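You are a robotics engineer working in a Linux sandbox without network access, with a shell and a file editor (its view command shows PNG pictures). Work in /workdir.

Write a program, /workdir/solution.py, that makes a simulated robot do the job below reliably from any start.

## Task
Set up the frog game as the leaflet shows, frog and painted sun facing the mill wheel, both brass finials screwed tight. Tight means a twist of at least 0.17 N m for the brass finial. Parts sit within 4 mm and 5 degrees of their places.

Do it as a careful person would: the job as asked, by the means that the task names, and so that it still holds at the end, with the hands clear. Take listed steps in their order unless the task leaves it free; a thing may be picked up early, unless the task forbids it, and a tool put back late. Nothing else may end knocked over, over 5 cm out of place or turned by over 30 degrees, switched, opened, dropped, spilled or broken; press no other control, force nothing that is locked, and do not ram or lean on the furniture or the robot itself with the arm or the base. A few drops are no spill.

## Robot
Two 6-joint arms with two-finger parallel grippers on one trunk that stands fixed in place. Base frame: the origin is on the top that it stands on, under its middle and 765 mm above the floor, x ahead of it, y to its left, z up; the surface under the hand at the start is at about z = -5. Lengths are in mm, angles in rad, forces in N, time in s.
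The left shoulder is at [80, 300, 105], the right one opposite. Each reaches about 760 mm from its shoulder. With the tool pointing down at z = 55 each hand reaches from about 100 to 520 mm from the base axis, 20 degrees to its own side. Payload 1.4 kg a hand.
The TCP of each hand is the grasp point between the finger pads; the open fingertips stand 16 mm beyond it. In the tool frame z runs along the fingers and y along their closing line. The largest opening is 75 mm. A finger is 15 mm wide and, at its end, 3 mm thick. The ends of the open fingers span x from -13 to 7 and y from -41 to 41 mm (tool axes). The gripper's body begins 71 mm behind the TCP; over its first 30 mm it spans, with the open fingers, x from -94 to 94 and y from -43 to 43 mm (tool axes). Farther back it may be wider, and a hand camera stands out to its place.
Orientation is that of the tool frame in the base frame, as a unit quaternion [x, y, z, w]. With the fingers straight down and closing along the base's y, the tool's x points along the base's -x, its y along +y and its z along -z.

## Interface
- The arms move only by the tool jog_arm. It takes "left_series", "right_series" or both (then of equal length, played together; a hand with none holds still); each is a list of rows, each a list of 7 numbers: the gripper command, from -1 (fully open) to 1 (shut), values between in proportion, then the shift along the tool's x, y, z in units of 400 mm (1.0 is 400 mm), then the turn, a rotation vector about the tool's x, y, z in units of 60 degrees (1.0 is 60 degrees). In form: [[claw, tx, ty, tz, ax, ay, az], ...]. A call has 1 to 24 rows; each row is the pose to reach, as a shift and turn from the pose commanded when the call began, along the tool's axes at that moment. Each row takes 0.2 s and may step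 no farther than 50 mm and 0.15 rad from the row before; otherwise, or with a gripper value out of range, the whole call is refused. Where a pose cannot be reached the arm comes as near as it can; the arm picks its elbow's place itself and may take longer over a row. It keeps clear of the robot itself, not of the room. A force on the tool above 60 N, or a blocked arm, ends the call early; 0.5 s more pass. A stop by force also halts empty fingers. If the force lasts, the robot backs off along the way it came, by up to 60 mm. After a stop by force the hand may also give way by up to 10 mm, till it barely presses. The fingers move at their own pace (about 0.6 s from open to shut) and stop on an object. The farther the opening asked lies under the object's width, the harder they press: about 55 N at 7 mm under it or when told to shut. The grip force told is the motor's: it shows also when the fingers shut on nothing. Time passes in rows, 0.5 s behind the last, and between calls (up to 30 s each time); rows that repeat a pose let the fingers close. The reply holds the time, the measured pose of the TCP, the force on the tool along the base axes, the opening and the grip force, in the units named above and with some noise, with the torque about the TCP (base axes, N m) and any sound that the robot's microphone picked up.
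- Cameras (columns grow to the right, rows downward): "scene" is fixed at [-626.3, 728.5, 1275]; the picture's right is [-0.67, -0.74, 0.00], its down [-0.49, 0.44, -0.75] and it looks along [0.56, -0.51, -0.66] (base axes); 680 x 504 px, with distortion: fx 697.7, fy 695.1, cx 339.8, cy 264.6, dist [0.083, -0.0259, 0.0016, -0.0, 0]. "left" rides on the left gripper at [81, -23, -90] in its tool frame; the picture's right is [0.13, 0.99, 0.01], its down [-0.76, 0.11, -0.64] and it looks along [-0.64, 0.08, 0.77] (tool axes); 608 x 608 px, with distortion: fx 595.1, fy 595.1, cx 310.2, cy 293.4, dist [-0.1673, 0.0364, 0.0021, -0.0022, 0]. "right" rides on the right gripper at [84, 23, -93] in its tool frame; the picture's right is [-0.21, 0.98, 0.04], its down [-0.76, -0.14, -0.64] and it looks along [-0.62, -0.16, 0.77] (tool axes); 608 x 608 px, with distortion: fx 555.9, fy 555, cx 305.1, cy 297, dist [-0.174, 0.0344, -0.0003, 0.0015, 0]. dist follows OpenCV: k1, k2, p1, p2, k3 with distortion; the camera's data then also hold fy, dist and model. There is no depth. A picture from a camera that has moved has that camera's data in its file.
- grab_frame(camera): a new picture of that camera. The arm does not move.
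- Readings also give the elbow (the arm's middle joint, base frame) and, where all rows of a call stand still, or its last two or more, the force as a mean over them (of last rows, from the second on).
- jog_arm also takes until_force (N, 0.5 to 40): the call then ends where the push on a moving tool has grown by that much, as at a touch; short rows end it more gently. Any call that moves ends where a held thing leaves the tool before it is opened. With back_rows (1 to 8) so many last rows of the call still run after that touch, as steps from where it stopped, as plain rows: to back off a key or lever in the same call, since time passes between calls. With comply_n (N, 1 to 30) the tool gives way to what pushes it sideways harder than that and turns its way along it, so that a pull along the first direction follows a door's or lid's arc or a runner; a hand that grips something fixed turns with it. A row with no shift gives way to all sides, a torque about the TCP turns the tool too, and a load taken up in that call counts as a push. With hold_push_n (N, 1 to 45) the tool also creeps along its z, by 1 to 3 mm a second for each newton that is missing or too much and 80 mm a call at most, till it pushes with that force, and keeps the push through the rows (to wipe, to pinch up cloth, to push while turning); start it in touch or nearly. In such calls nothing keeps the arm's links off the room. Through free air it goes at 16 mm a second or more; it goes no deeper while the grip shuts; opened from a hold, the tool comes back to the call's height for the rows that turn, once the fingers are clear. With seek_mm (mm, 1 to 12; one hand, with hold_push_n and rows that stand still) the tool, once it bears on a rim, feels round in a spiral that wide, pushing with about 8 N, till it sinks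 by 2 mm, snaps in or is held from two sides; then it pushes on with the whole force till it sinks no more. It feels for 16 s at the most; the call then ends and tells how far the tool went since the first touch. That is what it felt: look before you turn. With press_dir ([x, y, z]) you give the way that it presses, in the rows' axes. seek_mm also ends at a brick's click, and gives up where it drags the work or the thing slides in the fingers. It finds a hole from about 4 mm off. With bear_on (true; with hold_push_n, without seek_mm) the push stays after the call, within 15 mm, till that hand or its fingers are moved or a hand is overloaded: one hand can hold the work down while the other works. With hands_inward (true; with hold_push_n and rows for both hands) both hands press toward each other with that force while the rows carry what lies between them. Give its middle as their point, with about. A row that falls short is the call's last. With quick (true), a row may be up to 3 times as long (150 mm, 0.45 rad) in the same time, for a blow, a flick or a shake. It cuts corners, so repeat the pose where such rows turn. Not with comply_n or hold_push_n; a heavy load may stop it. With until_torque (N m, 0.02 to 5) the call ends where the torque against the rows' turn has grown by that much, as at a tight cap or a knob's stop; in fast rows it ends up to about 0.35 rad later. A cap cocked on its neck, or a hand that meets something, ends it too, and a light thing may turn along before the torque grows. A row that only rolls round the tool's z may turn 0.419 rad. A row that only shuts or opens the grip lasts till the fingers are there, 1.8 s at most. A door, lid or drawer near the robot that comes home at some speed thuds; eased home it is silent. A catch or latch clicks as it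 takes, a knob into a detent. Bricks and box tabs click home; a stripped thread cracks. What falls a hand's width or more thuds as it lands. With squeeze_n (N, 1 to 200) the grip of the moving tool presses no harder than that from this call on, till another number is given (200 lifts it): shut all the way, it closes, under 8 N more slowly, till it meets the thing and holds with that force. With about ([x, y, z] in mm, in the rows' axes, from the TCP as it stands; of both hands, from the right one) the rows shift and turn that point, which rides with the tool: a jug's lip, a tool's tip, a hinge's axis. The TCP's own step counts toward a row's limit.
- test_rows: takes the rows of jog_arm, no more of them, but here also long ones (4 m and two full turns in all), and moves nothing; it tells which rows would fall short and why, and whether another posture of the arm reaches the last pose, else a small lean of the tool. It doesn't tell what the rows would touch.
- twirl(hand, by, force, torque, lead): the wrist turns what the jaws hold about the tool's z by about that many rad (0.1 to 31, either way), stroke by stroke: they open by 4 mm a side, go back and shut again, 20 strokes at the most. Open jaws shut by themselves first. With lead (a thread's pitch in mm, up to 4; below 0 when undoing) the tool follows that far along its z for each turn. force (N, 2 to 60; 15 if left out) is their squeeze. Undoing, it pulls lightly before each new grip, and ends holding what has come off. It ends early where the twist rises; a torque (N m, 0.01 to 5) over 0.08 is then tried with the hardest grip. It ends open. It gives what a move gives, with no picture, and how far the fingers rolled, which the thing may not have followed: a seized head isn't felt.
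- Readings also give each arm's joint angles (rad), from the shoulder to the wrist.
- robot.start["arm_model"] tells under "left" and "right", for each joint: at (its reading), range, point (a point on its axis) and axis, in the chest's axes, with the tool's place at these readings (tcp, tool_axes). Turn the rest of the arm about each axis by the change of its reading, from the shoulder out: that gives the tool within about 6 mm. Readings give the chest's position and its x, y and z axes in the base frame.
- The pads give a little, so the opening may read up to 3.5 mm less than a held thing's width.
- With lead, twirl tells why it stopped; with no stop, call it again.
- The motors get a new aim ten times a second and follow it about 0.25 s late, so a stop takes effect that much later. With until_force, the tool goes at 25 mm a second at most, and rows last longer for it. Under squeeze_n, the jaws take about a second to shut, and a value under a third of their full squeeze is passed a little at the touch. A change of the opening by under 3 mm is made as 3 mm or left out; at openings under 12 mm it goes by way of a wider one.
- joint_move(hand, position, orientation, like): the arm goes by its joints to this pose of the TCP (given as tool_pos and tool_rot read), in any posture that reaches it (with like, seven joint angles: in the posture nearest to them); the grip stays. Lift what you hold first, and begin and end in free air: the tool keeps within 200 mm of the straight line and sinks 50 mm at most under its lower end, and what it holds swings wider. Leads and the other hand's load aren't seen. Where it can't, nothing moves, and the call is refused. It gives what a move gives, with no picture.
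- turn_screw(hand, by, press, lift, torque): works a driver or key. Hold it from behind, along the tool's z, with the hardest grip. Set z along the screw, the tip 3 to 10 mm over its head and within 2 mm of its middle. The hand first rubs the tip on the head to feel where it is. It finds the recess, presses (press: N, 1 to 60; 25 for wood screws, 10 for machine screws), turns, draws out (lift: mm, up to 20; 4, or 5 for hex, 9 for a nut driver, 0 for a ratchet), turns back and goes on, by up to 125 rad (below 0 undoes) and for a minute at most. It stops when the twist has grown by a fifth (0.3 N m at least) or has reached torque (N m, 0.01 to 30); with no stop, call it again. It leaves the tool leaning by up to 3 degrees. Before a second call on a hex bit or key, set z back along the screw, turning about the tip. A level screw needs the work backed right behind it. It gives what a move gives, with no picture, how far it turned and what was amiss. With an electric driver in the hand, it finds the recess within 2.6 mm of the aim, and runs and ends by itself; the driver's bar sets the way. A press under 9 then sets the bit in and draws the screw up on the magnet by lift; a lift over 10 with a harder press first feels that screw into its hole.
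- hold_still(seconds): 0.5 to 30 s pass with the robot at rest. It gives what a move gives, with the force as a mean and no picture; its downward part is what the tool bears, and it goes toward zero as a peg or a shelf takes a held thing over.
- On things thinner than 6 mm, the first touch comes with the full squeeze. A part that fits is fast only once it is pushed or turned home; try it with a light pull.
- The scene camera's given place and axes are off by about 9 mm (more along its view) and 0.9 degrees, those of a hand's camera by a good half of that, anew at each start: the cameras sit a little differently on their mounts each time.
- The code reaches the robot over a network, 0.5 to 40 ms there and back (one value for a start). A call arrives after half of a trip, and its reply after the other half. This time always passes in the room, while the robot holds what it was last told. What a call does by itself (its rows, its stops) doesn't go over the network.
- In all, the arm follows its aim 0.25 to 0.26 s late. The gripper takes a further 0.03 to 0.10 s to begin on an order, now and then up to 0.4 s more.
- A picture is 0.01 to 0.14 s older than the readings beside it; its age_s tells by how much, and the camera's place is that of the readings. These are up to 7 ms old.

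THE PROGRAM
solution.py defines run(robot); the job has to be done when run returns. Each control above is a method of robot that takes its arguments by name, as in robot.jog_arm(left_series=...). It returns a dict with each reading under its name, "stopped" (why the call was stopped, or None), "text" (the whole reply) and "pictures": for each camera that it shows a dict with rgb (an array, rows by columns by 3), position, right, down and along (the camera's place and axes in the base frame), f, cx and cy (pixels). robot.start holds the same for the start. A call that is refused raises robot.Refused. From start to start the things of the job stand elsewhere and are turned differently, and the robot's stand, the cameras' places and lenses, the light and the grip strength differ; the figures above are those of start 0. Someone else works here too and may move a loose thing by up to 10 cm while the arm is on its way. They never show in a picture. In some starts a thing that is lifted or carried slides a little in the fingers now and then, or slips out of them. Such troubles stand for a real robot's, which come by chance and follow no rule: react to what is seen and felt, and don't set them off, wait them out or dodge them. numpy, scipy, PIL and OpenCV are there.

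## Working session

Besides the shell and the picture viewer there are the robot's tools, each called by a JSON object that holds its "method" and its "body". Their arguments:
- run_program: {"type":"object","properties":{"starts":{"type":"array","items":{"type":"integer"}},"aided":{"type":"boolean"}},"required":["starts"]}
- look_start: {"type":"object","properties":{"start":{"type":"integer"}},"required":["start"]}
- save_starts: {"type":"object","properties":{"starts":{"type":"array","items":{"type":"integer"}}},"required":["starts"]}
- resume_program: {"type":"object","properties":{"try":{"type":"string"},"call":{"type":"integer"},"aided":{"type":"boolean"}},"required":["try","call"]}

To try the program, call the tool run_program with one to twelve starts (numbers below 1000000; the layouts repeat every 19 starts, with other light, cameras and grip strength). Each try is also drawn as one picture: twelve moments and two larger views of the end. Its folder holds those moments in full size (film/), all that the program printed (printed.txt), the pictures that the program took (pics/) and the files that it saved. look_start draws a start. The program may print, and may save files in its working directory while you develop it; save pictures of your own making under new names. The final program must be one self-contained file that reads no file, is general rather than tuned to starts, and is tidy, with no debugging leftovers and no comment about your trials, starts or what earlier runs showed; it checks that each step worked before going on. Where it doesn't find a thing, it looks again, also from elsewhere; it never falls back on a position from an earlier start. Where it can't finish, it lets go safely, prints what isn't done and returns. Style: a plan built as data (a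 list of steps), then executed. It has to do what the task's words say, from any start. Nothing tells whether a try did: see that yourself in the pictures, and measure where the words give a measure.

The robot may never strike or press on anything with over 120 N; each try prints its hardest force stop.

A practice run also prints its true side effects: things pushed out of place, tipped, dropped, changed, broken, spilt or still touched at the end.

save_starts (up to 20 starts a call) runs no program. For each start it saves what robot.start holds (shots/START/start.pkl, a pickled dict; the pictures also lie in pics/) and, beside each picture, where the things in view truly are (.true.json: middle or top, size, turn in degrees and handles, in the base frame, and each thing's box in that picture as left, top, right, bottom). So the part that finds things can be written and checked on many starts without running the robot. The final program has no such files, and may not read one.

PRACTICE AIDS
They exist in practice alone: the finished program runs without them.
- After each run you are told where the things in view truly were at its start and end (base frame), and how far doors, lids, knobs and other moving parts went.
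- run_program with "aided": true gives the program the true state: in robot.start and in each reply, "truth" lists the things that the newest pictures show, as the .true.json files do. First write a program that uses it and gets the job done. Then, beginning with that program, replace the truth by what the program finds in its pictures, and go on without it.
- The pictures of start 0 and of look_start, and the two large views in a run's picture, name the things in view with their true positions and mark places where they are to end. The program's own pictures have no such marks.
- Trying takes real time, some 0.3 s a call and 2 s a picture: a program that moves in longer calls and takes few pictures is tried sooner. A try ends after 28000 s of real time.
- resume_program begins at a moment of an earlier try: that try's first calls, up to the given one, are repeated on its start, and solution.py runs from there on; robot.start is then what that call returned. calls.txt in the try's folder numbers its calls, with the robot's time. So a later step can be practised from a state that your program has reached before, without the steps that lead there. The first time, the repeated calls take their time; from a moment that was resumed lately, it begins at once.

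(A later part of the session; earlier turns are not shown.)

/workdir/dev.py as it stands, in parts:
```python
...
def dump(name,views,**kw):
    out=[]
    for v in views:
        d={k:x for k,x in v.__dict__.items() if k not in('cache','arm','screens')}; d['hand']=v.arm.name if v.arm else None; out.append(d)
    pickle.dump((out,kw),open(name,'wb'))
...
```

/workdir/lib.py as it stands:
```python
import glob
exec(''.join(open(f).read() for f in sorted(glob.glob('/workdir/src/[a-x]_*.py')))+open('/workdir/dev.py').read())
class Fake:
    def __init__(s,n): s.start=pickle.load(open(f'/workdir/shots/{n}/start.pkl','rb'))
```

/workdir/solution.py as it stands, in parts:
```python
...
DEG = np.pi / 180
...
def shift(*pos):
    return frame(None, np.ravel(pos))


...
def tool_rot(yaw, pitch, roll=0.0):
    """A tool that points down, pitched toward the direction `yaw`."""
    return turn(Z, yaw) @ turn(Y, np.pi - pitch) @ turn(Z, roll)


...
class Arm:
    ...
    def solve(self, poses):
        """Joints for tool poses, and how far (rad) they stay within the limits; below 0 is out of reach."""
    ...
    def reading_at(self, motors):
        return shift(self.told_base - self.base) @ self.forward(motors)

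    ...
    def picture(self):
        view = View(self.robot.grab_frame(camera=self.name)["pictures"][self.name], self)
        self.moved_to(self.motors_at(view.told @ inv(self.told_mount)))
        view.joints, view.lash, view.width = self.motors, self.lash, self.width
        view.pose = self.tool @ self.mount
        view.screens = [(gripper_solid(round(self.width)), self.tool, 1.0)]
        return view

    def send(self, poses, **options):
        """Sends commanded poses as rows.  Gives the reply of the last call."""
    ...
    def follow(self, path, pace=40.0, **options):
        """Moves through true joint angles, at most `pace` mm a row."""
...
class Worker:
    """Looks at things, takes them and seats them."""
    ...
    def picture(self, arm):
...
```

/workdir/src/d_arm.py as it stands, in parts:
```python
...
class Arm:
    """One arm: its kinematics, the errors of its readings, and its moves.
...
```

{"method": "run_program", "body": {"starts": [5], "aided": true}}

```text
start 5: the program ran to its end; ended at 524 s after 353 calls; force stops 0; side effects: none; picture: runs/012_start5/film.png
truly, at the start (base frame, mm): frog game cabinet middle [441.0, -208.0, 29.0], turned -92.0 degrees; grooved post middle [265.0, 7.0, 77.0], turned 87.0 degrees; side fence middle [340.0, 124.0, 63.0], turned -93.0 degrees; mill fork middle [359.0, -395.0, 33.0], turned -92.0 degrees; arched bridge middle [136.0, -536.0, 23.0], turned -110.0 degrees; grooved post middle [405.0, 1.0, 77.0], turned -88.0 degrees; side fence middle [337.0, 64.0, 63.0], turned -93.0 degrees; mill fork middle [357.0, -455.0, 33.0], turned -92.0 degrees; arched bridge middle [314.0, -601.0, 15.0], turned -153.0 degrees; sun panel middle [343.0, 184.0, 76.0], turned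 177.0 degrees; mill wheel middle [455.0, -513.0, 23.0], turned 138.0 degrees; brass frog middle [309.0, -403.0, 41.0], turned 174.0 degrees; brass finial middle [188.0, -378.0, 23.0], turned -100.0 degrees; brass finial middle [413.0, -382.0, 23.0], turned -24.0 degrees; unsealed sauce bottle middle [589.0, 276.0, 105.0], turned 25.0 degrees; frog board middle [346.0, -484.0, 15.0], turned -92.0 degrees
truly, at the end (base frame, mm): frog game cabinet middle [441.0, -208.0, 29.0], turned -92.0 degrees; grooved post middle [555.0, -87.0, 101.0], turned -2.0 degrees; side fence middle [340.0, 124.0, 63.0], turned -93.0 degrees; mill fork middle [357.0, -177.0, 71.0], turned -92.0 degrees; arched bridge middle [387.0, -125.0, 68.0], turned 99.0 degrees; grooved post middle [538.0, -337.0, 122.0], turned -92.0 degrees; side fence middle [337.0, 64.0, 63.0], turned -93.0 degrees; mill fork middle [357.0, -455.0, 33.0], turned -92.0 degrees; arched bridge middle [352.0, -287.0, 68.0], turned 87.0 degrees; sun panel middle [343.0, 184.0, 76.0], turned 177.0 degrees; mill wheel middle [356.0, -208.0, 75.0], turned -92.0 degrees; brass frog middle [438.0, -208.0, 80.0], turned -92.0 degrees; brass finial middle [188.0, -378.0, 23.0], turned -100.0 degrees; brass finial middle [413.0, -382.0, 23.0], turned -24.0 degrees; fence board middle [339.0, 94.0, 18.0], turned -93.0 degrees; bread roll middle [679.0, 57.0, 30.0]
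truly, parts that move: capper bell slides from 0 (shut) to 20 (open) mm: -0 at the start, -0 to -0 on the way, -0 at the end
```

```bash
cd /workdir; cat $(ls -d runs/* | tail -1)/log.txt | cut -c1-260 | head -150
```

```text
  register right 683 804 [-1.71 12.8 0.05]
  register left 708 804 [-8.13 -2.33 -12.6]
  register left 695 717 [7.21 13.6 -5.40]
  register left 628 666 [-2.35 3.44 -2.85]
  register left 702 775 [-3.12 3.23 -24.3]
  register left 740 804 [-0.70 5.47 -11.9]
  register left 750 804 [5.62 5.91 -0.70]
  register left 706 722 [-3.99 6.88 -12.7]
  register left 668 728 [4.28 6.47 -19.6]
  register left 692 738 [-2.92 -0.86 -16.6]
fingers left 0.83 [-2.51 3.99 -3.05] [0.33 -0.36 0.03]
  register right 704 804 [1.28 3.29 1.59]
  register right 703 804 [1.12 -11.5 -5.32]
  register right 703 775 [-0.41 -6.54 -9.29]
  register right 726 797 [5.07 -6.80 1.51]
  register right 588 644 [0.60 -10.8 -5.52]
  register right 533 638 [2.97 -0.35 -1.61]
  register right 610 699 [1.05 -11.4 -3.83]
  register right 666 804 [4.15 -5.34 -0.56]
  register right 594 653 [5.49 -6.82 -1.97]
  register right 483 605 [0.16 -1.48 -4.57]
  register right 575 703 [5.22 -8.21 -0.45]
  register right 540 701 [-5.49 -14.0 -6.40]
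  register right 698 804 [1.72 -7.14 -6.17]
  register right 724 804 [0.24 -12.1 -6.58]
fingers right 0.68 [-7.13 -2.05 8.09] [-0.04 0.07 -0.22]
calibrated 23 [0.30 0.88 0.66 1.13 0.86 0.30 1.06 0.85 1.04 0.90 0.72 0.71 1.67 0.43 0.31 0.61 0.48 0.47 1.09 0.24 0.32 0.37 0.69]
([-0.37 -0.18 -0.02 -0.06 1.04 3.02] [-0.00 0.00 0.04 -0.01 -0.45 0.53] [0.11 0.04 0.02 0.01 0.02 0.04] [0.57 -0.25 0.23] [6.31 -0.13 0.11]) ([0.15 0.59 -0.74 -3.02 0.93 -1.07] [-0.00 0.02 -0.06 0.45 0.88 0.69] [0.13 0.01 0.01 -0.00 0.06 0.04] [0.08 -0.34 0.15
===== frog 113.46
examine frog 0.50 1254.28 (2.75 0.02) [0.68 -0.66 0.54 -3.84 1.49 -1.14]
take frog 44 0.54 376.84 [1.75 1.34 -0.94]
   settle 0.51 [-0.02 0.16 -0.02 -0.01 0.16 0.06] [0.05 0.01 -0.01 0.16 0.17 0.28]
  shut 45.60 [-0.21 0.03 1.41] [0.22 -0.01 0.05]
  lifted 45.60 [0.25 -0.44 -0.33 0.17 -0.04 0.00] [0.00 1.50 -3.10] [-0.01 -0.05 0.04]
  register right 273 283 [0.32 -1.08 0.08]
  register left 558 613 [1.70 1.08 0.05]
  load frog 0.53 621.93 [-0.81 0.40 1.00] [-0.64 1.31 0.08] [-0.02 -0.11 0.08 -0.06]
   settle 1.10 [-0.25 -0.53 0.40 -0.37 -0.14 0.04] [-0.03 0.49 -0.60 0.37 0.03 -0.16]
   settle 2.18 [-0.03 0.49 -0.60 0.37 0.03 -0.16] [0.32 0.25 -0.04 -0.09 0.26 0.19]
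   settle 1.81 [0.32 0.25 -0.04 -0.09 0.26 0.19] [0.17 -0.22 0.02 -0.13 -0.03 -0.08]
   settle 2.17 [0.17 -0.22 0.02 -0.13 -0.03 -0.08] [-0.24 -0.20 -0.01 -0.09 0.04 0.04]
   settle 1.25 [-0.24 -0.20 -0.01 -0.09 0.04 0.04] [-0.09 -0.05 -0.16 0.24 0.01 0.07]
  register right 231 246 [-0.21 0.61 0.40]
  register left 552 611 [1.66 1.04 -0.06]
  load frog 0.54 586.43 [0.05 0.00 -0.03] [-0.24 0.62 -0.12] [-0.09 -0.16 0.10 -0.04]
  hover [0.63 -1.19 15.6] [0.35 0.77 0.04]
   settle 1.76 [0.46 -0.77 0.80 -0.66 0.64 0.38] [0.24 -0.17 0.04 -0.24 0.13 -0.02]
   settle 0.83 [0.24 -0.17 0.04 -0.24 0.13 -0.02] [-0.08 -0.05 -0.10 0.09 -0.08 0.11]
   settle 0.98 [-0.08 -0.05 -0.10 0.09 -0.08 0.11] [-0.01 0.04 -0.17 -0.01 0.06 0.03]
   settle 0.73 [-0.01 0.04 -0.17 -0.01 0.06 0.03] [0.09 0.03 0.07 -0.15 0.04 -0.04]
   settle 1.54 [0.09 0.03 0.07 -0.15 0.04 -0.04] [0.00 -0.07 -0.22 0.11 -0.17 -0.00]
  down 3 [-0.06 -0.20 13.1] [-0.07 -0.88 0.17] [5.60 0.60 8.80] [0.06 -0.07 -0.01] [0.08 0.97 1.63 -2.25 -0.09 0.44] 
  down 10 [-1.31 -0.24 4.01] [-0.30 -0.69 0.17] [2.20 0.70 7.10] [0.04 0.08 0.00] [-0.08 0.98 1.07 -2.00 -0.32 -0.04] 
  down 20 [-1.14 -0.16 2.91] [-0.04 -1.58 0.11] [-0.40 -0.50 9.70] [0.04 0.10 0.01] [-0.10 2.41 1.33 -2.56 -0.35 -0.05] 
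===== fork 176.05
examine fork 0.70 356.06 (2.86 0.01) [0.36 -1.19 -0.29 1.20 -1.28 1.49]
take fork 12 0.64 120.12 [0.04 -0.68 0.40]
   settle 0.32 [-0.01 0.07 0.03 -0.21 0.01 0.12] [-0.01 -0.01 -0.02 0.04 0.02 -0.23]
  shut 11.60 [-0.34 0.23 0.70] [-0.03 -0.22 0.18]
  lifted 11.60 [-0.13 -0.16 -0.26 0.04 -0.22 -0.27] [-0.50 0.30 -2.20] [0.02 -0.01 -0.02]
  register right 573 596 [-0.09 0.46 -0.18]
  register left 494 542 [1.74 1.03 -0.03]
  load fork 0.79 179.22 [-1.78 0.24 0.13] [0.22 -0.96 -0.20] [0.07 -0.05 0.01 0.04]
   settle 1.90 [-0.17 0.17 -0.48 0.41 0.18 0.19] [-0.08 0.02 -0.36 0.14 0.04 -0.15]
   settle 1.07 [-0.08 0.02 -0.36 0.14 0.04 -0.15] [0.08 -0.09 0.28 -0.23 -0.11 -0.02]
   settle 1.09 [0.08 -0.09 0.28 -0.23 -0.11 -0.02] [0.07 -0.08 -0.13 0.13 0.38 0.21]
   settle 0.80 [0.07 -0.08 -0.13 0.13 0.38 0.21] [0.01 0.04 -0.16 0.04 0.13 0.06]
   settle 0.84 [0.01 0.04 -0.16 0.04 0.13 0.06] [-0.09 0.06 -0.20 0.08 -0.14 -0.02]
  register right 525 550 [-0.10 0.44 -0.09]
  register left 473 516 [1.66 1.07 -0.04]
  load fork 0.74 178.04 [-0.01 0.00 0.04] [-0.08 0.08 0.01] [0.04 -0.14 0.03 0.06]
  hover [-0.76 -0.13 16.4] [-0.03 0.18 0.14]
   settle 0.89 [-0.01 -0.03 -0.10 -0.04 0.06 0.12] [-0.00 0.23 -0.23 0.41 -0.18 -0.21]
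   settle 0.93 [-0.00 0.23 -0.23 0.41 -0.18 -0.21] [0.03 -0.03 0.21 -0.10 0.08 -0.05]
   settle 1.01 [0.03 -0.03 0.21 -0.10 0.08 -0.05] [-0.01 -0.06 0.27 -0.21 -0.09 0.36]
   settle 1.82 [-0.01 -0.06 0.27 -0.21 -0.09 0.36] [-0.06 0.07 -0.45 0.33 0.11 0.00]
   settle 0.92 [-0.06 0.07 -0.45 0.33 0.11 0.00] [0.12 -0.01 -0.03 0.03 -0.09 -0.04]
  down 3 [0.24 -0.29 -0.09] [0.37 -0.26 -0.25] [2.50 1.50 4.40] [-0.02 0.02 0.00] [0.11 0.30 0.40 -0.52 0.01 -0.44] 
===== fork 230.41
TROUBLE the right arm finds no place to look from
===== wheel 230.46
examine wheel 0.69 868.27 (1.70 0.02) [-0.11 1.13 0.68 0.37 0.38 -0.23]
take wheel 31 0.77 268.75 [-0.12 0.60 0.27]
   settle 0.77 [-0.08 0.14 0.17 -0.34 -0.12 0.21] [0.08 0.13 -0.38 0.41 0.12 0.05]
  shut 29.40 [-0.01 -0.24 1.11] [-0.14 -0.13 0.04]
  lifted 29.20 [0.03 -0.08 -0.15 0.10 -0.08 -0.18] [3.70 -2.70 0.30] [0.02 0.04 0.01]
  register right 244 269 [0.32 0.42 0.18]
  register left 465 509 [1.73 1.08 -0.02]
  load wheel 0.70 350.45 [-0.51 0.23 -0.53] [-0.19 0.01 0.11] [0.11 -0.05 0.02 -0.01]
   settle 2.61 [-0.15 -0.19 0.24 0.03 0.12 0.08] [-0.08 -0.03 -0.45 0.24 -0.06 -0.03]
   settle 2.54 [-0.08 -0.03 -0.45 0.24 -0.06 -0.03] [0.16 0.05 -0.34 -0.02 0.08 0.00]
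   settle 1.07 [0.16 0.05 -0.34 -0.02 0.08 0.00] [0.10 -0.04 0.21 -0.11 0.09 0.15]
   settle 0.89 [0.10 -0.04 0.21 -0.11 0.09 0.15] [0.09 0.02 0.07 0.07 0.11 0.11]
   settle 0.85 [0.09 0.02 0.07 0.07 0.11 0.11] [-0.03 -0.01 -0.01 -0.14 0.01 -0.18]
  register right 226 253 [0.71 -0.76 -0.34]
  register left 449 488 [1.71 1.04 -0.03]
  load wheel 0.66 351.10 [0.09 0.02 -0.02] [-0.12 0.49 0.10] [0.19 -0.12 0.05 0.03]
  hover [4.13 1.00 15.6] [-0.59 0.15 -0.16]
   settle 1.30 [-0.64 -0.17 0.22 -0.40 -0.73 -0.77] [0.07 0.01 -0.16 -0.07 0.07 0.28]
   settle 1.74 [0.07 0.01 -0.16 -0.07 0.07 0.28] [0.04 -0.01 -0.18 -0.14 -0.00 0.26]
   settle 0.44 [0.04 -0.01 -0.18 -0.14 -0.00 0.26] [0.05 0.02 0.07 -0.07 0.19 -0.10]
   settle 0.38 [0.05 0.02 0.07 -0.07 0.19 -0.10] [-0.08 0.09 -0.06 0.01 -0.05 0.04]
   settle 0.91 [-0.08 0.09 -0.06 0.01 -0.05 0.04] [-0.06 0.01 -0.19 0.20 0.02 -0.10]
  down 3 [0.63 0.51 -1.03] [0.15 -0.59 -0.33] [0.60 -0.60 3.00] [0.01 0.09 0.06] [-0.12 0.33 -0.07 0.01 -0.11 -0.47] 
===== bridge 281.79
examine bridge 0.73 630.46 (4.47 0.02) [-2.05 2.29 -1.90 1.43 -1.69 1.30]
take bridge 16 0.67 181.32 [-1.57 0.67 0.79]
   settle 0.93 [0.22 -0.12 -0.10 0.11 0.13 0.33] [0.07 -0.22 0.06 0.01 -0.16 -0.02]
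   settle 0.88 [0.07 -0.22 0.06 0.01 -0.16 -0.02] [-0.03 -0.17 0.17 -0.05 0.18 -0.00]
  shut 15.10 [0.52 0.30 -0.22] [-0.02 0.24 -0.03]
  lifted 15.10 [-0.01 0.11 -0.59 0.38 0.24 -0.04] [-1.20 3.10 -3.60] [-0.06 -0.01 0.05]
  register right 149 175 [-0.39 1.34 -0.42]
  register left 400 457 [1.66 1.04 -0.04]
  load bridge 0.76 278.75 [-0.10 0.11 -0.37] [0.08 -1.06 0.25] [-0.09 0.03 -0.07 0.00]
   settle 1.49 [0.25 0.00 -0.01 -0.16 0.21 0.24] [0.08 -0.25 -0.00 -0.13 0.23 0.21]
   settle 1.58 [0.08 -0.25 -0.00 -0.13 0.23 0.21] [0.02 -0.16 0.05 0.08 -0.44 -0.20]
   settle 0.84 [0.02 -0.16 0.05 0.08 -0.44 -0.20] [-0.23 -0.03 0.01 -0.09 -0.25 -0.03]
   settle 0.68 [-0.23 -0.03 0.01 -0.09 -0.25 -0.03] [0.12 0.28 -0.35 0.16 0.30 0.29]
   settle 0.99 [0.12 0.28 -0.35 0.16 0.30 0.29] [0.11 0.21 -0.21 -0.03 0.37 0.26]
  register right 139 159 [-0.20 1.25 -0.49]
  register left 392 448 [1.70 0.99 -0.04]
  load bridge 0.82 260.68 [-0.31 0.04 0.09] [0.18 0.14 -0.33] [0.16 -0.03 0.10 -0.00]
  hover [0.17 1.00 15.3] [-0.34 -0.19 0.43]
   settle 0.44 [-0.10 0.54 -0.62 0.37 0.05 0.33] [-0.09 -0.15 0.12 -0.11 -0.15 -0.20]
   settle 1.45 [-0.09 -0.15 0.12 -0.11 -0.15 -0.20] [0.26 -0.05 0.12 -0.07 0.08 0.04]
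   settle 1.05 [0.26 -0.05 0.12 -0.07 0.08 0.04] [0.01 -0.10 0.01 -0.07 -0.26 0.04]
   settle 0.58 [0.01 -0.10 0.01 -0.07 -0.26 0.04] [-0.04 -0.16 0.08 -0.13 -0.06 0.06]
   settle 0.43 [-0.04 -0.16 0.08 -0.13 -0.06 0.06] [0.03 -0.09 0.06 -0.14 0.09 0.00]
  down 3 [-1.61 -0.17 11.8] [-0.93 -0.78 -0.22] [-2.90 -1.30 6.80] [-0.21 0.15 0.01] [0.16 2.10 0.96 -1.32 0.11 0.09] 
  down 10 [-0.52 -0.37 11.1] [-1.08 -1.12 -0.31] [0.90 -0.30 13.1] [-0.12 0.16 -0.01] [0.16 2.54 1.95 -2.30 0.35 -0.43] 
  down 20 [-0.50 -1.13 10.6] [-1.99 -1.51 -0.70] [-4.70 -2.90 14.3] [-0.35 0.16 0.01] [-0.02 3.79 2.52 -3.02 -0.09 -0.74] 
===== bridge 350.95
examine bridge 0.70 779.35 (4.85 0.02) [-2.06 0.45 -1.23 2.04 2.25 -0.24]
take bridge 58 0.81 135.77 [-1.07 0.05 1.20]
   settle 0.73 [-0.03 -0.06 0.10 0.05 0.20 0.11] [0.04 -0.03 0.18 -0.15 -0.03 -0.20]
  shut 57.10 [-0.95 -0.13 0.20] [0.01 -0.10 0.26]
  lifted 57.10 [0.01 -0.00 -0.67 0.47 0.14 -0.06] [1.20 0.10 -2.10] [-0.06 0.00 -0.02]
  register right 0 0 [0.00 0.00 -0.00]
  load bridge 0.81 135.93 [-1.23 0.03 0.60] [0.44 -0.29 0.04] [-0.01 0.01]
   settle 1.73 [0.04 0.14 0.07 -0.14 -0.25 -0.22] [-0.00 -0.28 0.35 -0.11 -0.36 -0.05]
   settle 2.00 [-0.00 -0.28 0.35 -0.11 -0.36 -0.05] [-0.00 -0.21 0.28 0.11 -0.32 0.26]
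  set down [-2.10 4.76 -2.86] [-0.26 0.19 1.28 -1.42 -1.20 0.31]
examine bridge 0.72 784.88 (1.67 0.02) [2.16 1.49 -1.03 0.70 -4.89 1.54]
take bridge 58 0.80 280.41 [-1.28 -0.98 -0.44]
   settle 4.59 [-0.67 1.02 0.67 -1.90 0.39 0.35] [-0.46 1.12 0.32 -1.11 0.53 0.62]
   settle 4.09 [-0.46 1.12 0.32 -1.11 0.53 0.62] [-0.41 0.94 0.41 -1.19 0.56 0.40]
  shut 57.00 [1.30 -1.98 -3.55] [0.27 -0.23 -0.57]
  lifted 57.00 [-0.09 -0.27 -0.15 0.42 0.13 -0.20] [-0.50 0.60 -1.20] [-0.01 -0.02 0.00]
  register right 231 330 [0.63 -0.55 0.24]
  register left 396 445 [1.69 1.09 0.02]
```

```bash
cd /workdir; tail -n +151 runs/012_start5/log.txt | grep -v settle | cut -c1-200; cat > ex5.py <<'E'
def run(robot):
    w=Worker(robot); R,L=w.arms; rec=[]
    def step(q,n=1,tag=''):
        r=R.send([R.reading_at(x) for x in np.reshape(q,(-1,6))])
        rec.append((tag,np.reshape(q,(-1,6))[-1],R.motors,np.array(r['right_joint angles']),r['right_tool_pos'],r['right_tool_rot'],R.force,R.torque,r['time_s']))
        return r
    R.follow([R.joints-[0,.35,0,0,0,0]])
    for P in (shift(300,-350,170)@tool_rot(0,.3),shift(500,-250,200)@tool_rot(0,.8)):
        q=R.solve(P)[0]; R.follow([q]); r=step(q,tag='at'); print(r['text']); v=R.picture(); print(v.told[:3],R.motors-rec[-1][2])
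        for k in range(4): step(q,tag='hold')
        for a in list(np.arange(1,9))+list(np.arange(7,-9,-1))+list(np.arange(-7,1)): step(q+a*.1*DEG,tag='sweep')
        for amp in (.5,1.,2.):
            for rep in range(2):
                step([q+amp*DEG*s for s in(1,1,.5,0)],tag='from+%.1f'%amp); step([q-amp*DEG*s for s in(1,1,.5,0)],tag='from-%.1f'%amp)
        for amp in (.3,.5,.8):
            for rep in range(3): step([q+amp*DEG*s*(-1)**rep for s in(1,-.85,.7,-.6,.5,-.4,.3,-.2,.1,0)],tag='dither%.1f'%amp)
    pickle.dump(rec,open('rec.pkl','wb'))
E
cat src/[a-x]_*.py dev.py ex5.py > solution.py
```

```text
  load bridge 0.75 313.49 [-0.87 0.06 0.93] [-0.52 -1.04 -0.04] [0.02 0.04 -0.01 0.00]
  register right 209 310 [0.89 -1.58 -0.32]
  register left 395 444 [1.69 1.06 0.00]
  load bridge 0.78 308.46 [-0.06 -0.02 0.05] [-0.07 0.04 0.03] [-0.01 0.04 -0.01 0.00]
  hover [0.04 -0.39 15.7] [-0.20 0.15 -0.12]
  down 3 [-0.29 -10.8 12.1] [-3.16 -0.37 0.07] [-0.20 -0.10 4.10] [-0.02 0.05 -0.01] [0.29 0.53 0.79 1.60 -0.10 0.41] 
  down 10 [-1.76 -16.9 11.7] [-5.13 -0.11 -0.48] [-0.70 0.30 5.30] [-0.07 0.05 0.02] [-0.04 0.94 0.81 3.20 -0.69 0.63] 
  down 20 [-1.06 -23.6 11.2] [-7.02 -0.13 -0.21] [-1.90 0.70 4.60] [-0.09 0.00 -0.08] [0.47 1.26 1.47 4.14 -0.56 1.01] 
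===== post 467.45
examine post 0.80 1884.41 (2.48 0.01) [1.00 1.52 0.58 0.24 0.78 2.26]
take post 26 0.63 638.64 [-1.18 -0.78 0.59]
  shut 25.20 [-0.23 -0.65 0.50] [0.04 -0.27 -0.05]
  lifted 25.20 [-0.17 -0.10 -0.20 -0.23 0.03 0.10] [-2.80 -2.70 -4.60] [0.06 -0.06 0.06]
  register right 23 25 [0.51 -1.01 1.56]
  register left 282 355 [-0.11 0.04 -1.26]
  load post 0.80 949.70 [0.65 -0.30 1.79] [1.13 0.73 1.61] [-0.20 0.00 0.00 -0.04]
  register right 22 22 [0.53 -0.92 0.85]
  register left 277 345 [-0.21 0.14 -1.21]
  load post 0.81 1014.80 [0.18 -0.02 -0.03] [0.23 -0.02 0.28] [-0.19 0.19 -0.08 -0.08]
  hover [-1.00 0.05 29.1] [0.31 0.09 -0.49]
  down 3 [-0.47 -0.63 25.1] [-1.85 -0.70 0.33] [0.00 0.70 8.00] [-0.09 0.39 -0.12] [0.02 2.08 1.34 -1.60 -0.33 0.19] 
  down 10 [-2.12 -1.66 24.5] [-2.58 -0.57 -0.01] [-1.40 0.40 9.70] [-0.17 0.37 -0.14] [-0.34 3.12 1.36 -1.72 -0.68 0.28] 
  down 20 [-1.67 -3.86 23.9] [-3.80 -0.86 0.04] [-3.30 -0.10 11.1] [-0.16 0.48 -0.11] [-0.21 4.22 1.10 -1.29 -1.06 0.49] 
===== post 555.89
examine post 0.83 1644.12 (1.26 0.01) [2.34 0.73 0.88 1.60 0.89 0.24]
take post 26 0.79 653.86 [-2.30 -1.41 1.38]
  shut 25.30 [-1.62 -0.41 0.66] [-0.02 0.11 0.28]
  lifted 25.30 [-0.03 0.05 -0.22 -0.16 0.12 -0.26] [3.10 3.80 0.70] [0.01 -0.03 0.02]
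  register right 15 16 [0.41 -0.90 0.14]
  register left 271 292 [0.51 0.74 0.07]
  load post 0.79 1000.93 [1.78 -0.02 -1.13] [-0.59 -0.76 -0.28] [0.13 0.21 -0.06 0.18]
  register right 12 14 [0.24 -0.22 0.14]
  register left 266 288 [0.54 0.72 0.06]
  load post 0.81 1005.39 [-0.42 -0.06 0.47] [-0.12 0.09 0.06] [-0.16 0.22 -0.14 -0.03]
  hover [0.33 -0.03 31.1] [0.08 0.38 0.25]
  down 3 [7.39 0.68 26.6] [0.08 -3.75 0.27] [0.70 0.50 7.80] [0.03 0.43 -0.06] [0.05 2.52 0.76 -0.22 0.17 -0.09] 
  down 10 [10.0 0.09 25.9] [0.22 -4.61 0.36] [-3.70 0.80 9.40] [0.12 0.40 0.04] [0.12 3.24 1.10 -0.15 0.58 0.03] 
  down 20 [16.6 0.76 25.4] [0.40 -6.31 0.36] [-6.10 0.80 8.30] [0.14 0.49 0.07] [0.10 3.78 1.56 0.55 0.82 -0.48] 
```

{"method": "run_program", "body": {"starts": [5]}}

```text
start 5: the program ran to its end; ended at 137 s after 121 calls; force stops 0; side effects: none; picture: runs/013_start5/film.png
truly, at the start (base frame, mm): frog game cabinet middle [441.0, -208.0, 29.0], turned -92.0 degrees; grooved post middle [265.0, 7.0, 77.0], turned 87.0 degrees; side fence middle [340.0, 124.0, 63.0], turned -93.0 degrees; mill fork middle [359.0, -395.0, 33.0], turned -92.0 degrees; arched bridge middle [136.0, -536.0, 23.0], turned -110.0 degrees; grooved post middle [405.0, 1.0, 77.0], turned -88.0 degrees; side fence middle [337.0, 64.0, 63.0], turned -93.0 degrees; mill fork middle [357.0, -455.0, 33.0], turned -92.0 degrees; arched bridge middle [314.0, -601.0, 15.0], turned -153.0 degrees; sun panel middle [343.0, 184.0, 76.0], turned 177.0 degrees; mill wheel middle [455.0, -513.0, 23.0], turned 138.0 degrees; brass frog middle [309.0, -403.0, 41.0], turned 174.0 degrees; brass finial middle [188.0, -378.0, 23.0], turned -100.0 degrees; brass finial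 middle [413.0, -382.0, 23.0], turned -24.0 degrees; unsealed sauce bottle middle [589.0, 276.0, 105.0], turned 25.0 degrees; frog board middle [346.0, -484.0, 15.0], turned -92.0 degrees
truly, at the end (base frame, mm): frog game cabinet middle [441.0, -208.0, 29.0], turned -92.0 degrees; grooved post middle [265.0, 7.0, 77.0], turned 87.0 degrees; side fence middle [340.0, 124.0, 63.0], turned -93.0 degrees; mill fork middle [359.0, -395.0, 33.0], turned -92.0 degrees; arched bridge middle [136.0, -536.0, 23.0], turned -110.0 degrees; grooved post middle [405.0, 1.0, 77.0], turned -88.0 degrees; side fence middle [337.0, 64.0, 63.0], turned -93.0 degrees; mill fork middle [357.0, -455.0, 33.0], turned -92.0 degrees; arched bridge middle [314.0, -601.0, 15.0], turned -153.0 degrees; sun panel middle [343.0, 184.0, 76.0], turned 177.0 degrees; mill wheel middle [455.0, -513.0, 23.0], turned 138.0 degrees; brass frog middle [309.0, -403.0, 41.0], turned 174.0 degrees; brass finial middle [188.0, -378.0, 23.0], turned -100.0 degrees; brass finial middle [413.0, -382.0, 23.0], turned -24.0 degrees; unsealed sauce bottle middle [589.0, 276.0, 105.0], turned 25.0 degrees; crown capper middle [410.0, 499.0, 183.0], turned -2.0 degrees
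truly, parts that move: capper bell slides from 0 (shut) to 20 (open) mm: -0 at the start, -0 to -0 on the way, -0 at the end
time_s: 3.6
left_tool_pos: [398.7, 296.8, 117.3]
left_tool_rot: [0.0, 1.0, -0.002, -0.009]
left_wrist_force: [0.0, -1.4, -0.7]
left_ft_torque: [-0.01, 0.0, 0.01]
left_width: 75.0
left_gripper_force: 0.1
left_joint angles: [0.007, 0.45, 0.0, 1.304, 1.403, 1.567, 0.007]
left_elbow: [194.9, 299.1, 343.0]
right_tool_pos: [299.4, -348.7, 170.2]
right_tool_rot: [0.001, 0.989, 0.0, 0.15]
right_wrist_force: [-0.8, 1.1, -0.5]
right_ft_torque: [-0.03, 0.02, -0.01]
right_width: 75.0
right_gripper_force: 0.2
right_joint angles: [-0.206, -0.197, 0.0, 1.813, 1.23, 1.511, -0.195]
right_elbow: [29.0, -293.9, 364.0]
right joints allow a turn about the tool's z of: [2.443, -1.92]
chest position: [-0.2, -0.3, 105.0]
chest axes: [[1.0, 0.0, 0.0], [0.0, 1.0, 0.0], [0.0, 0.0, 1.0]]
[[   0.2     0.55    0.81  194.2 ]
 [   0.98   -0.11   -0.17 -332.9 ]
 [  -0.01    0.83   -0.56  232.2 ]] [0. 0. 0. 0. 0. 0.]
time_s: 71.7
left_tool_pos: [398.7, 296.8, 117.3]
left_tool_rot: [0.0, 1.0, -0.002, -0.009]
left_wrist_force: [0.0, -0.4, 0.6]
left_ft_torque: [0.02, 0.05, 0.01]
left_width: 75.0
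left_gripper_force: 0.1
left_joint angles: [0.007, 0.45, 0.0, 1.304, 1.403, 1.567, 0.007]
left_elbow: [194.9, 299.1, 343.0]
right_tool_pos: [499.9, -250.5, 200.9]
right_tool_rot: [0.0, 0.922, 0.001, 0.387]
right_wrist_force: [-0.1, -1.0, -0.3]
right_ft_torque: [-0.05, 0.02, 0.04]
right_width: 75.0
right_gripper_force: 0.1
right_joint angles: [0.138, 0.124, 0.0, 1.553, 0.672, 1.667, 0.098]
right_elbow: [112.1, -293.0, 366.8]
right joints allow a turn about the tool's z of: [1.92, -2.094]
chest position: [-0.2, -0.3, 105.0]
chest axes: [[1.0, 0.0, 0.0], [0.0, 1.0, 0.0], [0.0, 0.0, 1.0]]
[[   0.18    0.08    0.98  377.8 ]
 [   0.98   -0.11   -0.17 -234.9 ]
 [   0.09    0.99   -0.1   205.5 ]] [ 0. -0.  0. -0.  0.  0.]
```

```bash
cd /workdir; python3 -c "
from lib import *
import glob
rec=pickle.load(open(sorted(glob.glob('runs/*'))[-1]+'/rec.pkl','rb')); R=Arm(Fake(5),'right')
for i,(tag,q,m,j,p,r,f,t,tm) in enumerate(rec):
    if tag=='at': q0=q
    jj=(j[[0,1,3,4,5,6]]-R.zero)*R.signs
    if i<58 or tag!='sweep' or i%2: print(tag,'%.1f'%((q-q0)[0]/DEG),(m-q0)/DEG,(jj-q0)/DEG if i<12 else '')
"
```

```text
at 0.0 [ 0.26 -0.23  0.15  0.01  0.08  0.37] [ 0.31 -0.21  0.13 -0.03  0.13  0.42]
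hold 0.0 [ 0.26 -0.23  0.15  0.01  0.08  0.37] [ 0.31 -0.21  0.13 -0.03  0.13  0.42]
hold 0.0 [ 0.26 -0.23  0.15  0.01  0.08  0.37] [ 0.31 -0.21  0.13 -0.03  0.13  0.42]
hold 0.0 [ 0.26 -0.23  0.15  0.01  0.08  0.37] [ 0.31 -0.21  0.13 -0.03  0.13  0.42]
hold 0.0 [ 0.26 -0.23  0.15  0.01  0.08  0.37] [ 0.31 -0.21  0.13 -0.03  0.13  0.42]
sweep 0.1 [0.35 0.11 0.15 0.1  0.19 0.43] [0.43 0.19 0.07 0.2  0.13 0.42]
sweep 0.2 [0.07 0.22 0.05 0.24 0.04 0.28] [0.14 0.19 0.13 0.2  0.13 0.3 ]
sweep 0.3 [0.13 0.21 0.34 0.09 0.07 0.22] [0.2  0.31 0.24 0.2  0.13 0.3 ]
sweep 0.4 [0.15 0.18 0.39 0.07 0.08 0.24] [0.2  0.31 0.24 0.2  0.13 0.3 ]
sweep 0.5 [0.37 0.36 0.47 0.31 0.47 0.38] [0.43 0.36 0.47 0.32 0.47 0.42]
sweep 0.6 [0.34 0.47 0.45 0.45 0.53 0.46] [0.31 0.48 0.47 0.49 0.47 0.42]
sweep 0.7 [0.51 0.58 0.61 0.54 0.49 0.39] [0.54 0.48 0.64 0.49 0.47 0.42]
sweep 0.8 [0.33 0.69 0.7  0.7  0.42 0.33] 
sweep 0.7 [0.33 0.67 0.71 0.71 0.42 0.32] 
sweep 0.6 [0.4  0.8  0.49 0.79 0.44 0.4 ] 
sweep 0.5 [0.31 0.7  0.52 0.61 0.51 0.53] 
sweep 0.4 [0.41 0.76 0.3  0.66 0.5  0.52] 
sweep 0.3 [0.23 0.44 0.3  0.31 0.33 0.5 ] 
sweep 0.2 [0.2  0.38 0.3  0.4  0.18 0.26] 
sweep 0.1 [ 0.48  0.31 -0.15  0.42  0.36  0.29] 
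sweep 0.0 [-0.    0.   -0.03  0.13 -0.21  0.02] 
sweep -0.1 [-0.01  0.01 -0.1   0.05 -0.13  0.01] 
sweep -0.2 [-0.03 -0.01 -0.23  0.08 -0.17 -0.11] 
sweep -0.3 [-0.24 -0.17 -0.32 -0.12 -0.2  -0.19] 
sweep -0.4 [-0.41 -0.23 -0.33 -0.11 -0.48 -0.2 ] 
sweep -0.5 [-0.45 -0.6  -0.3  -0.61 -0.42 -0.1 ] 
sweep -0.6 [-0.42 -0.65 -0.58 -0.65 -0.43 -0.41] 
sweep -0.7 [-0.53 -0.57 -0.71 -0.59 -0.46 -0.51] 
sweep -0.8 [-1.   -0.66 -0.74 -0.73 -0.87 -0.67] 
sweep -0.7 [-0.96 -0.73 -0.71 -0.69 -0.87 -0.74] 
sweep -0.6 [-0.95 -0.72 -0.4  -0.66 -0.91 -0.74] 
sweep -0.5 [-0.74 -0.7  -0.37 -0.76 -0.71 -0.44] 
sweep -0.4 [-0.52 -0.54 -0.39 -0.46 -0.47 -0.51] 
sweep -0.3 [-0.51 -0.46 -0.43 -0.37 -0.56 -0.5 ] 
sweep -0.2 [-0.44 -0.56  0.12 -0.49 -0.46 -0.45] 
sweep -0.1 [-0.42 -0.31 -0.08 -0.14 -0.61 -0.43] 
sweep 0.0 [-0.07 -0.1  -0.11  0.04 -0.11 -0.39] 
from+0.5 0.0 [-0.27  0.    0.23  0.24 -0.33 -0.24] 
from-0.5 0.0 [-0.28  0.09 -0.18  0.05 -0.09 -0.26] 
from+0.5 0.0 [-0.05  0.23  0.15  0.41 -0.08 -0.06] 
from-0.5 0.0 [-0.32 -0.55  0.18 -0.35 -0.25 -0.26] 
from+1.0 0.0 [0.38 0.34 0.13 0.11 0.36 0.43] 
from-1.0 0.0 [-0.5  -0.12  0.02 -0.23 -0.45 -0.42] 
from+1.0 0.0 [ 0.13 -0.01  0.36 -0.22  0.2   0.21] 
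from-1.0 0.0 [-0.35 -0.33 -0.15 -0.14 -0.2  -0.07] 
from+2.0 0.0 [ 0.   -0.06  0.25  0.09  0.06 -0.02] 
from-2.0 0.0 [-0.04 -0.34 -0.25  0.05 -0.04 -0.25] 
from+2.0 0.0 [ 0.04 -0.02  0.18  0.25 -0.02  0.03] 
from-2.0 0.0 [-0.3  -0.22 -0.41  0.21 -0.09 -0.5 ] 
dither0.3 0.0 [-0.27  0.08  0.04 -0.   -0.29 -0.24] 
dither0.3 0.0 [-0.25 -0.04  0.04 -0.02 -0.18 -0.11] 
dither0.3 0.0 [ 0.11 -0.02  0.15 -0.08  0.02 -0.02] 
dither0.5 0.0 [ 0.02 -0.01  0.05 -0.01  0.11 -0.12] 
dither0.5 0.0 [-0.13 -0.05  0.06  0.08 -0.14 -0.11] 
dither0.5 0.0 [ 0.04 -0.01  0.14 -0.09  0.04  0.15] 
dither0.8 0.0 [-0.03 -0.06  0.09  0.02  0.02  0.09] 
dither0.8 0.0 [-0.05  0.08 -0.01  0.07  0.13 -0.07] 
dither0.8 0.0 [-0.03  0.05 -0.02 -0.2  -0.12  0.23] 
at 0.0 [-0.15  0.22 -0.62  0.67 -0.24 -0.03] 
hold 0.0 [-0.15  0.22 -0.62  0.67 -0.24 -0.03] 
hold 0.0 [-0.15  0.22 -0.62  0.67 -0.24 -0.03] 
hold 0.0 [-0.15  0.22 -0.62  0.67 -0.24 -0.03] 
hold 0.0 [-0.15  0.22 -0.62  0.67 -0.24 -0.03] 
sweep 0.1 [-0.05  0.14  0.01  0.03 -0.16  0.03] 
sweep 0.3 [ 0.05  0.3   0.29  0.22 -0.09  0.01] 
sweep 0.5 [0.36 0.64 0.19 0.76 0.5  0.5 ] 
sweep 0.7 [0.59 0.65 0.83 0.52 0.42 0.54] 
sweep 0.7 [0.57 0.76 0.44 0.66 0.58 0.57] 
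sweep 0.5 [0.55 0.67 0.25 0.69 0.59 0.53] 
sweep 0.3 [0.35 0.44 0.52 0.42 0.45 0.62] 
sweep 0.1 [ 0.13  0.22  0.26  0.09  0.1  -0.  ] 
sweep -0.1 [-0.17 -0.05  0.26 -0.04 -0.09  0.01] 
sweep -0.3 [-0.32 -0.06 -0.36  0.06 -0.44 -0.53] 
sweep -0.5 [-0.43 -0.16 -0.43 -0.28 -0.38 -0.45] 
sweep -0.7 [-0.6  -0.23 -1.07 -0.2  -0.46 -0.36] 
sweep -0.7 [-0.78 -0.44 -1.08 -0.52 -0.66 -0.49] 
sweep -0.5 [-0.6  -0.5  -0.38 -0.74 -0.65 -0.54] 
sweep -0.3 [-0.53 -0.53 -0.26 -0.37 -0.64 -0.45] 
sweep -0.1 [-0.28 -0.36 -0.32 -0.05 -0.48 -0.49] 
from+0.5 0.0 [ 0.11  0.13 -0.01  0.34  0.03  0.12] 
from-0.5 0.0 [-0.05 -0.2   0.11 -0.09 -0.02 -0.05] 
from+0.5 0.0 [ 0.01  0.04  0.43 -0.18 -0.13  0.08] 
from-0.5 0.0 [-0.02 -0.11 -0.34  0.11 -0.13 -0.11] 
from+1.0 0.0 [-0.03  0.11  0.28 -0.09 -0.01  0.11] 
from-1.0 0.0 [-0.26  0.05 -0.39 -0.17 -0.4  -0.25] 
from+1.0 0.0 [0.14 0.5  0.05 0.28 0.13 0.14] 
from-1.0 0.0 [-0.24 -0.46  0.27 -0.53 -0.32 -0.15] 
from+2.0 0.0 [ 0.38  0.32  0.59 -0.04  0.54  0.33] 
from-2.0 0.0 [-0.29 -0.34  0.16 -0.69 -0.34 -0.19] 
from+2.0 0.0 [0.13 0.14 0.32 0.14 0.44 0.23] 
from-2.0 0.0 [-0.22 -0.4   0.28 -0.48 -0.21 -0.17] 
dither0.3 0.0 [-0.19 -0.04 -0.06 -0.   -0.28 -0.2 ] 
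dither0.3 0.0 [-0.13 -0.3   0.1   0.11 -0.24 -0.16] 
dither0.3 0.0 [-0.08 -0.02  0.02 -0.18 -0.04 -0.08] 
dither0.5 0.0 [ 0.01  0.03  0.04  0.13  0.09 -0.02] 
dither0.5 0.0 [-0.07 -0.09  0.03  0.09 -0.11  0.1 ] 
dither0.5 0.0 [ 0.05  0.09  0.05 -0.09  0.09 -0.11] 
dither0.8 0.0 [ 0.02  0.15 -0.19  0.09  0.01  0.02] 
dither0.8 0.0 [ 0.12  0.04 -0.19  0.09 -0.01  0.12] 
dither0.8 0.0 [-0.05 -0.1   0.01 -0.14 -0.12 -0.01] 
```

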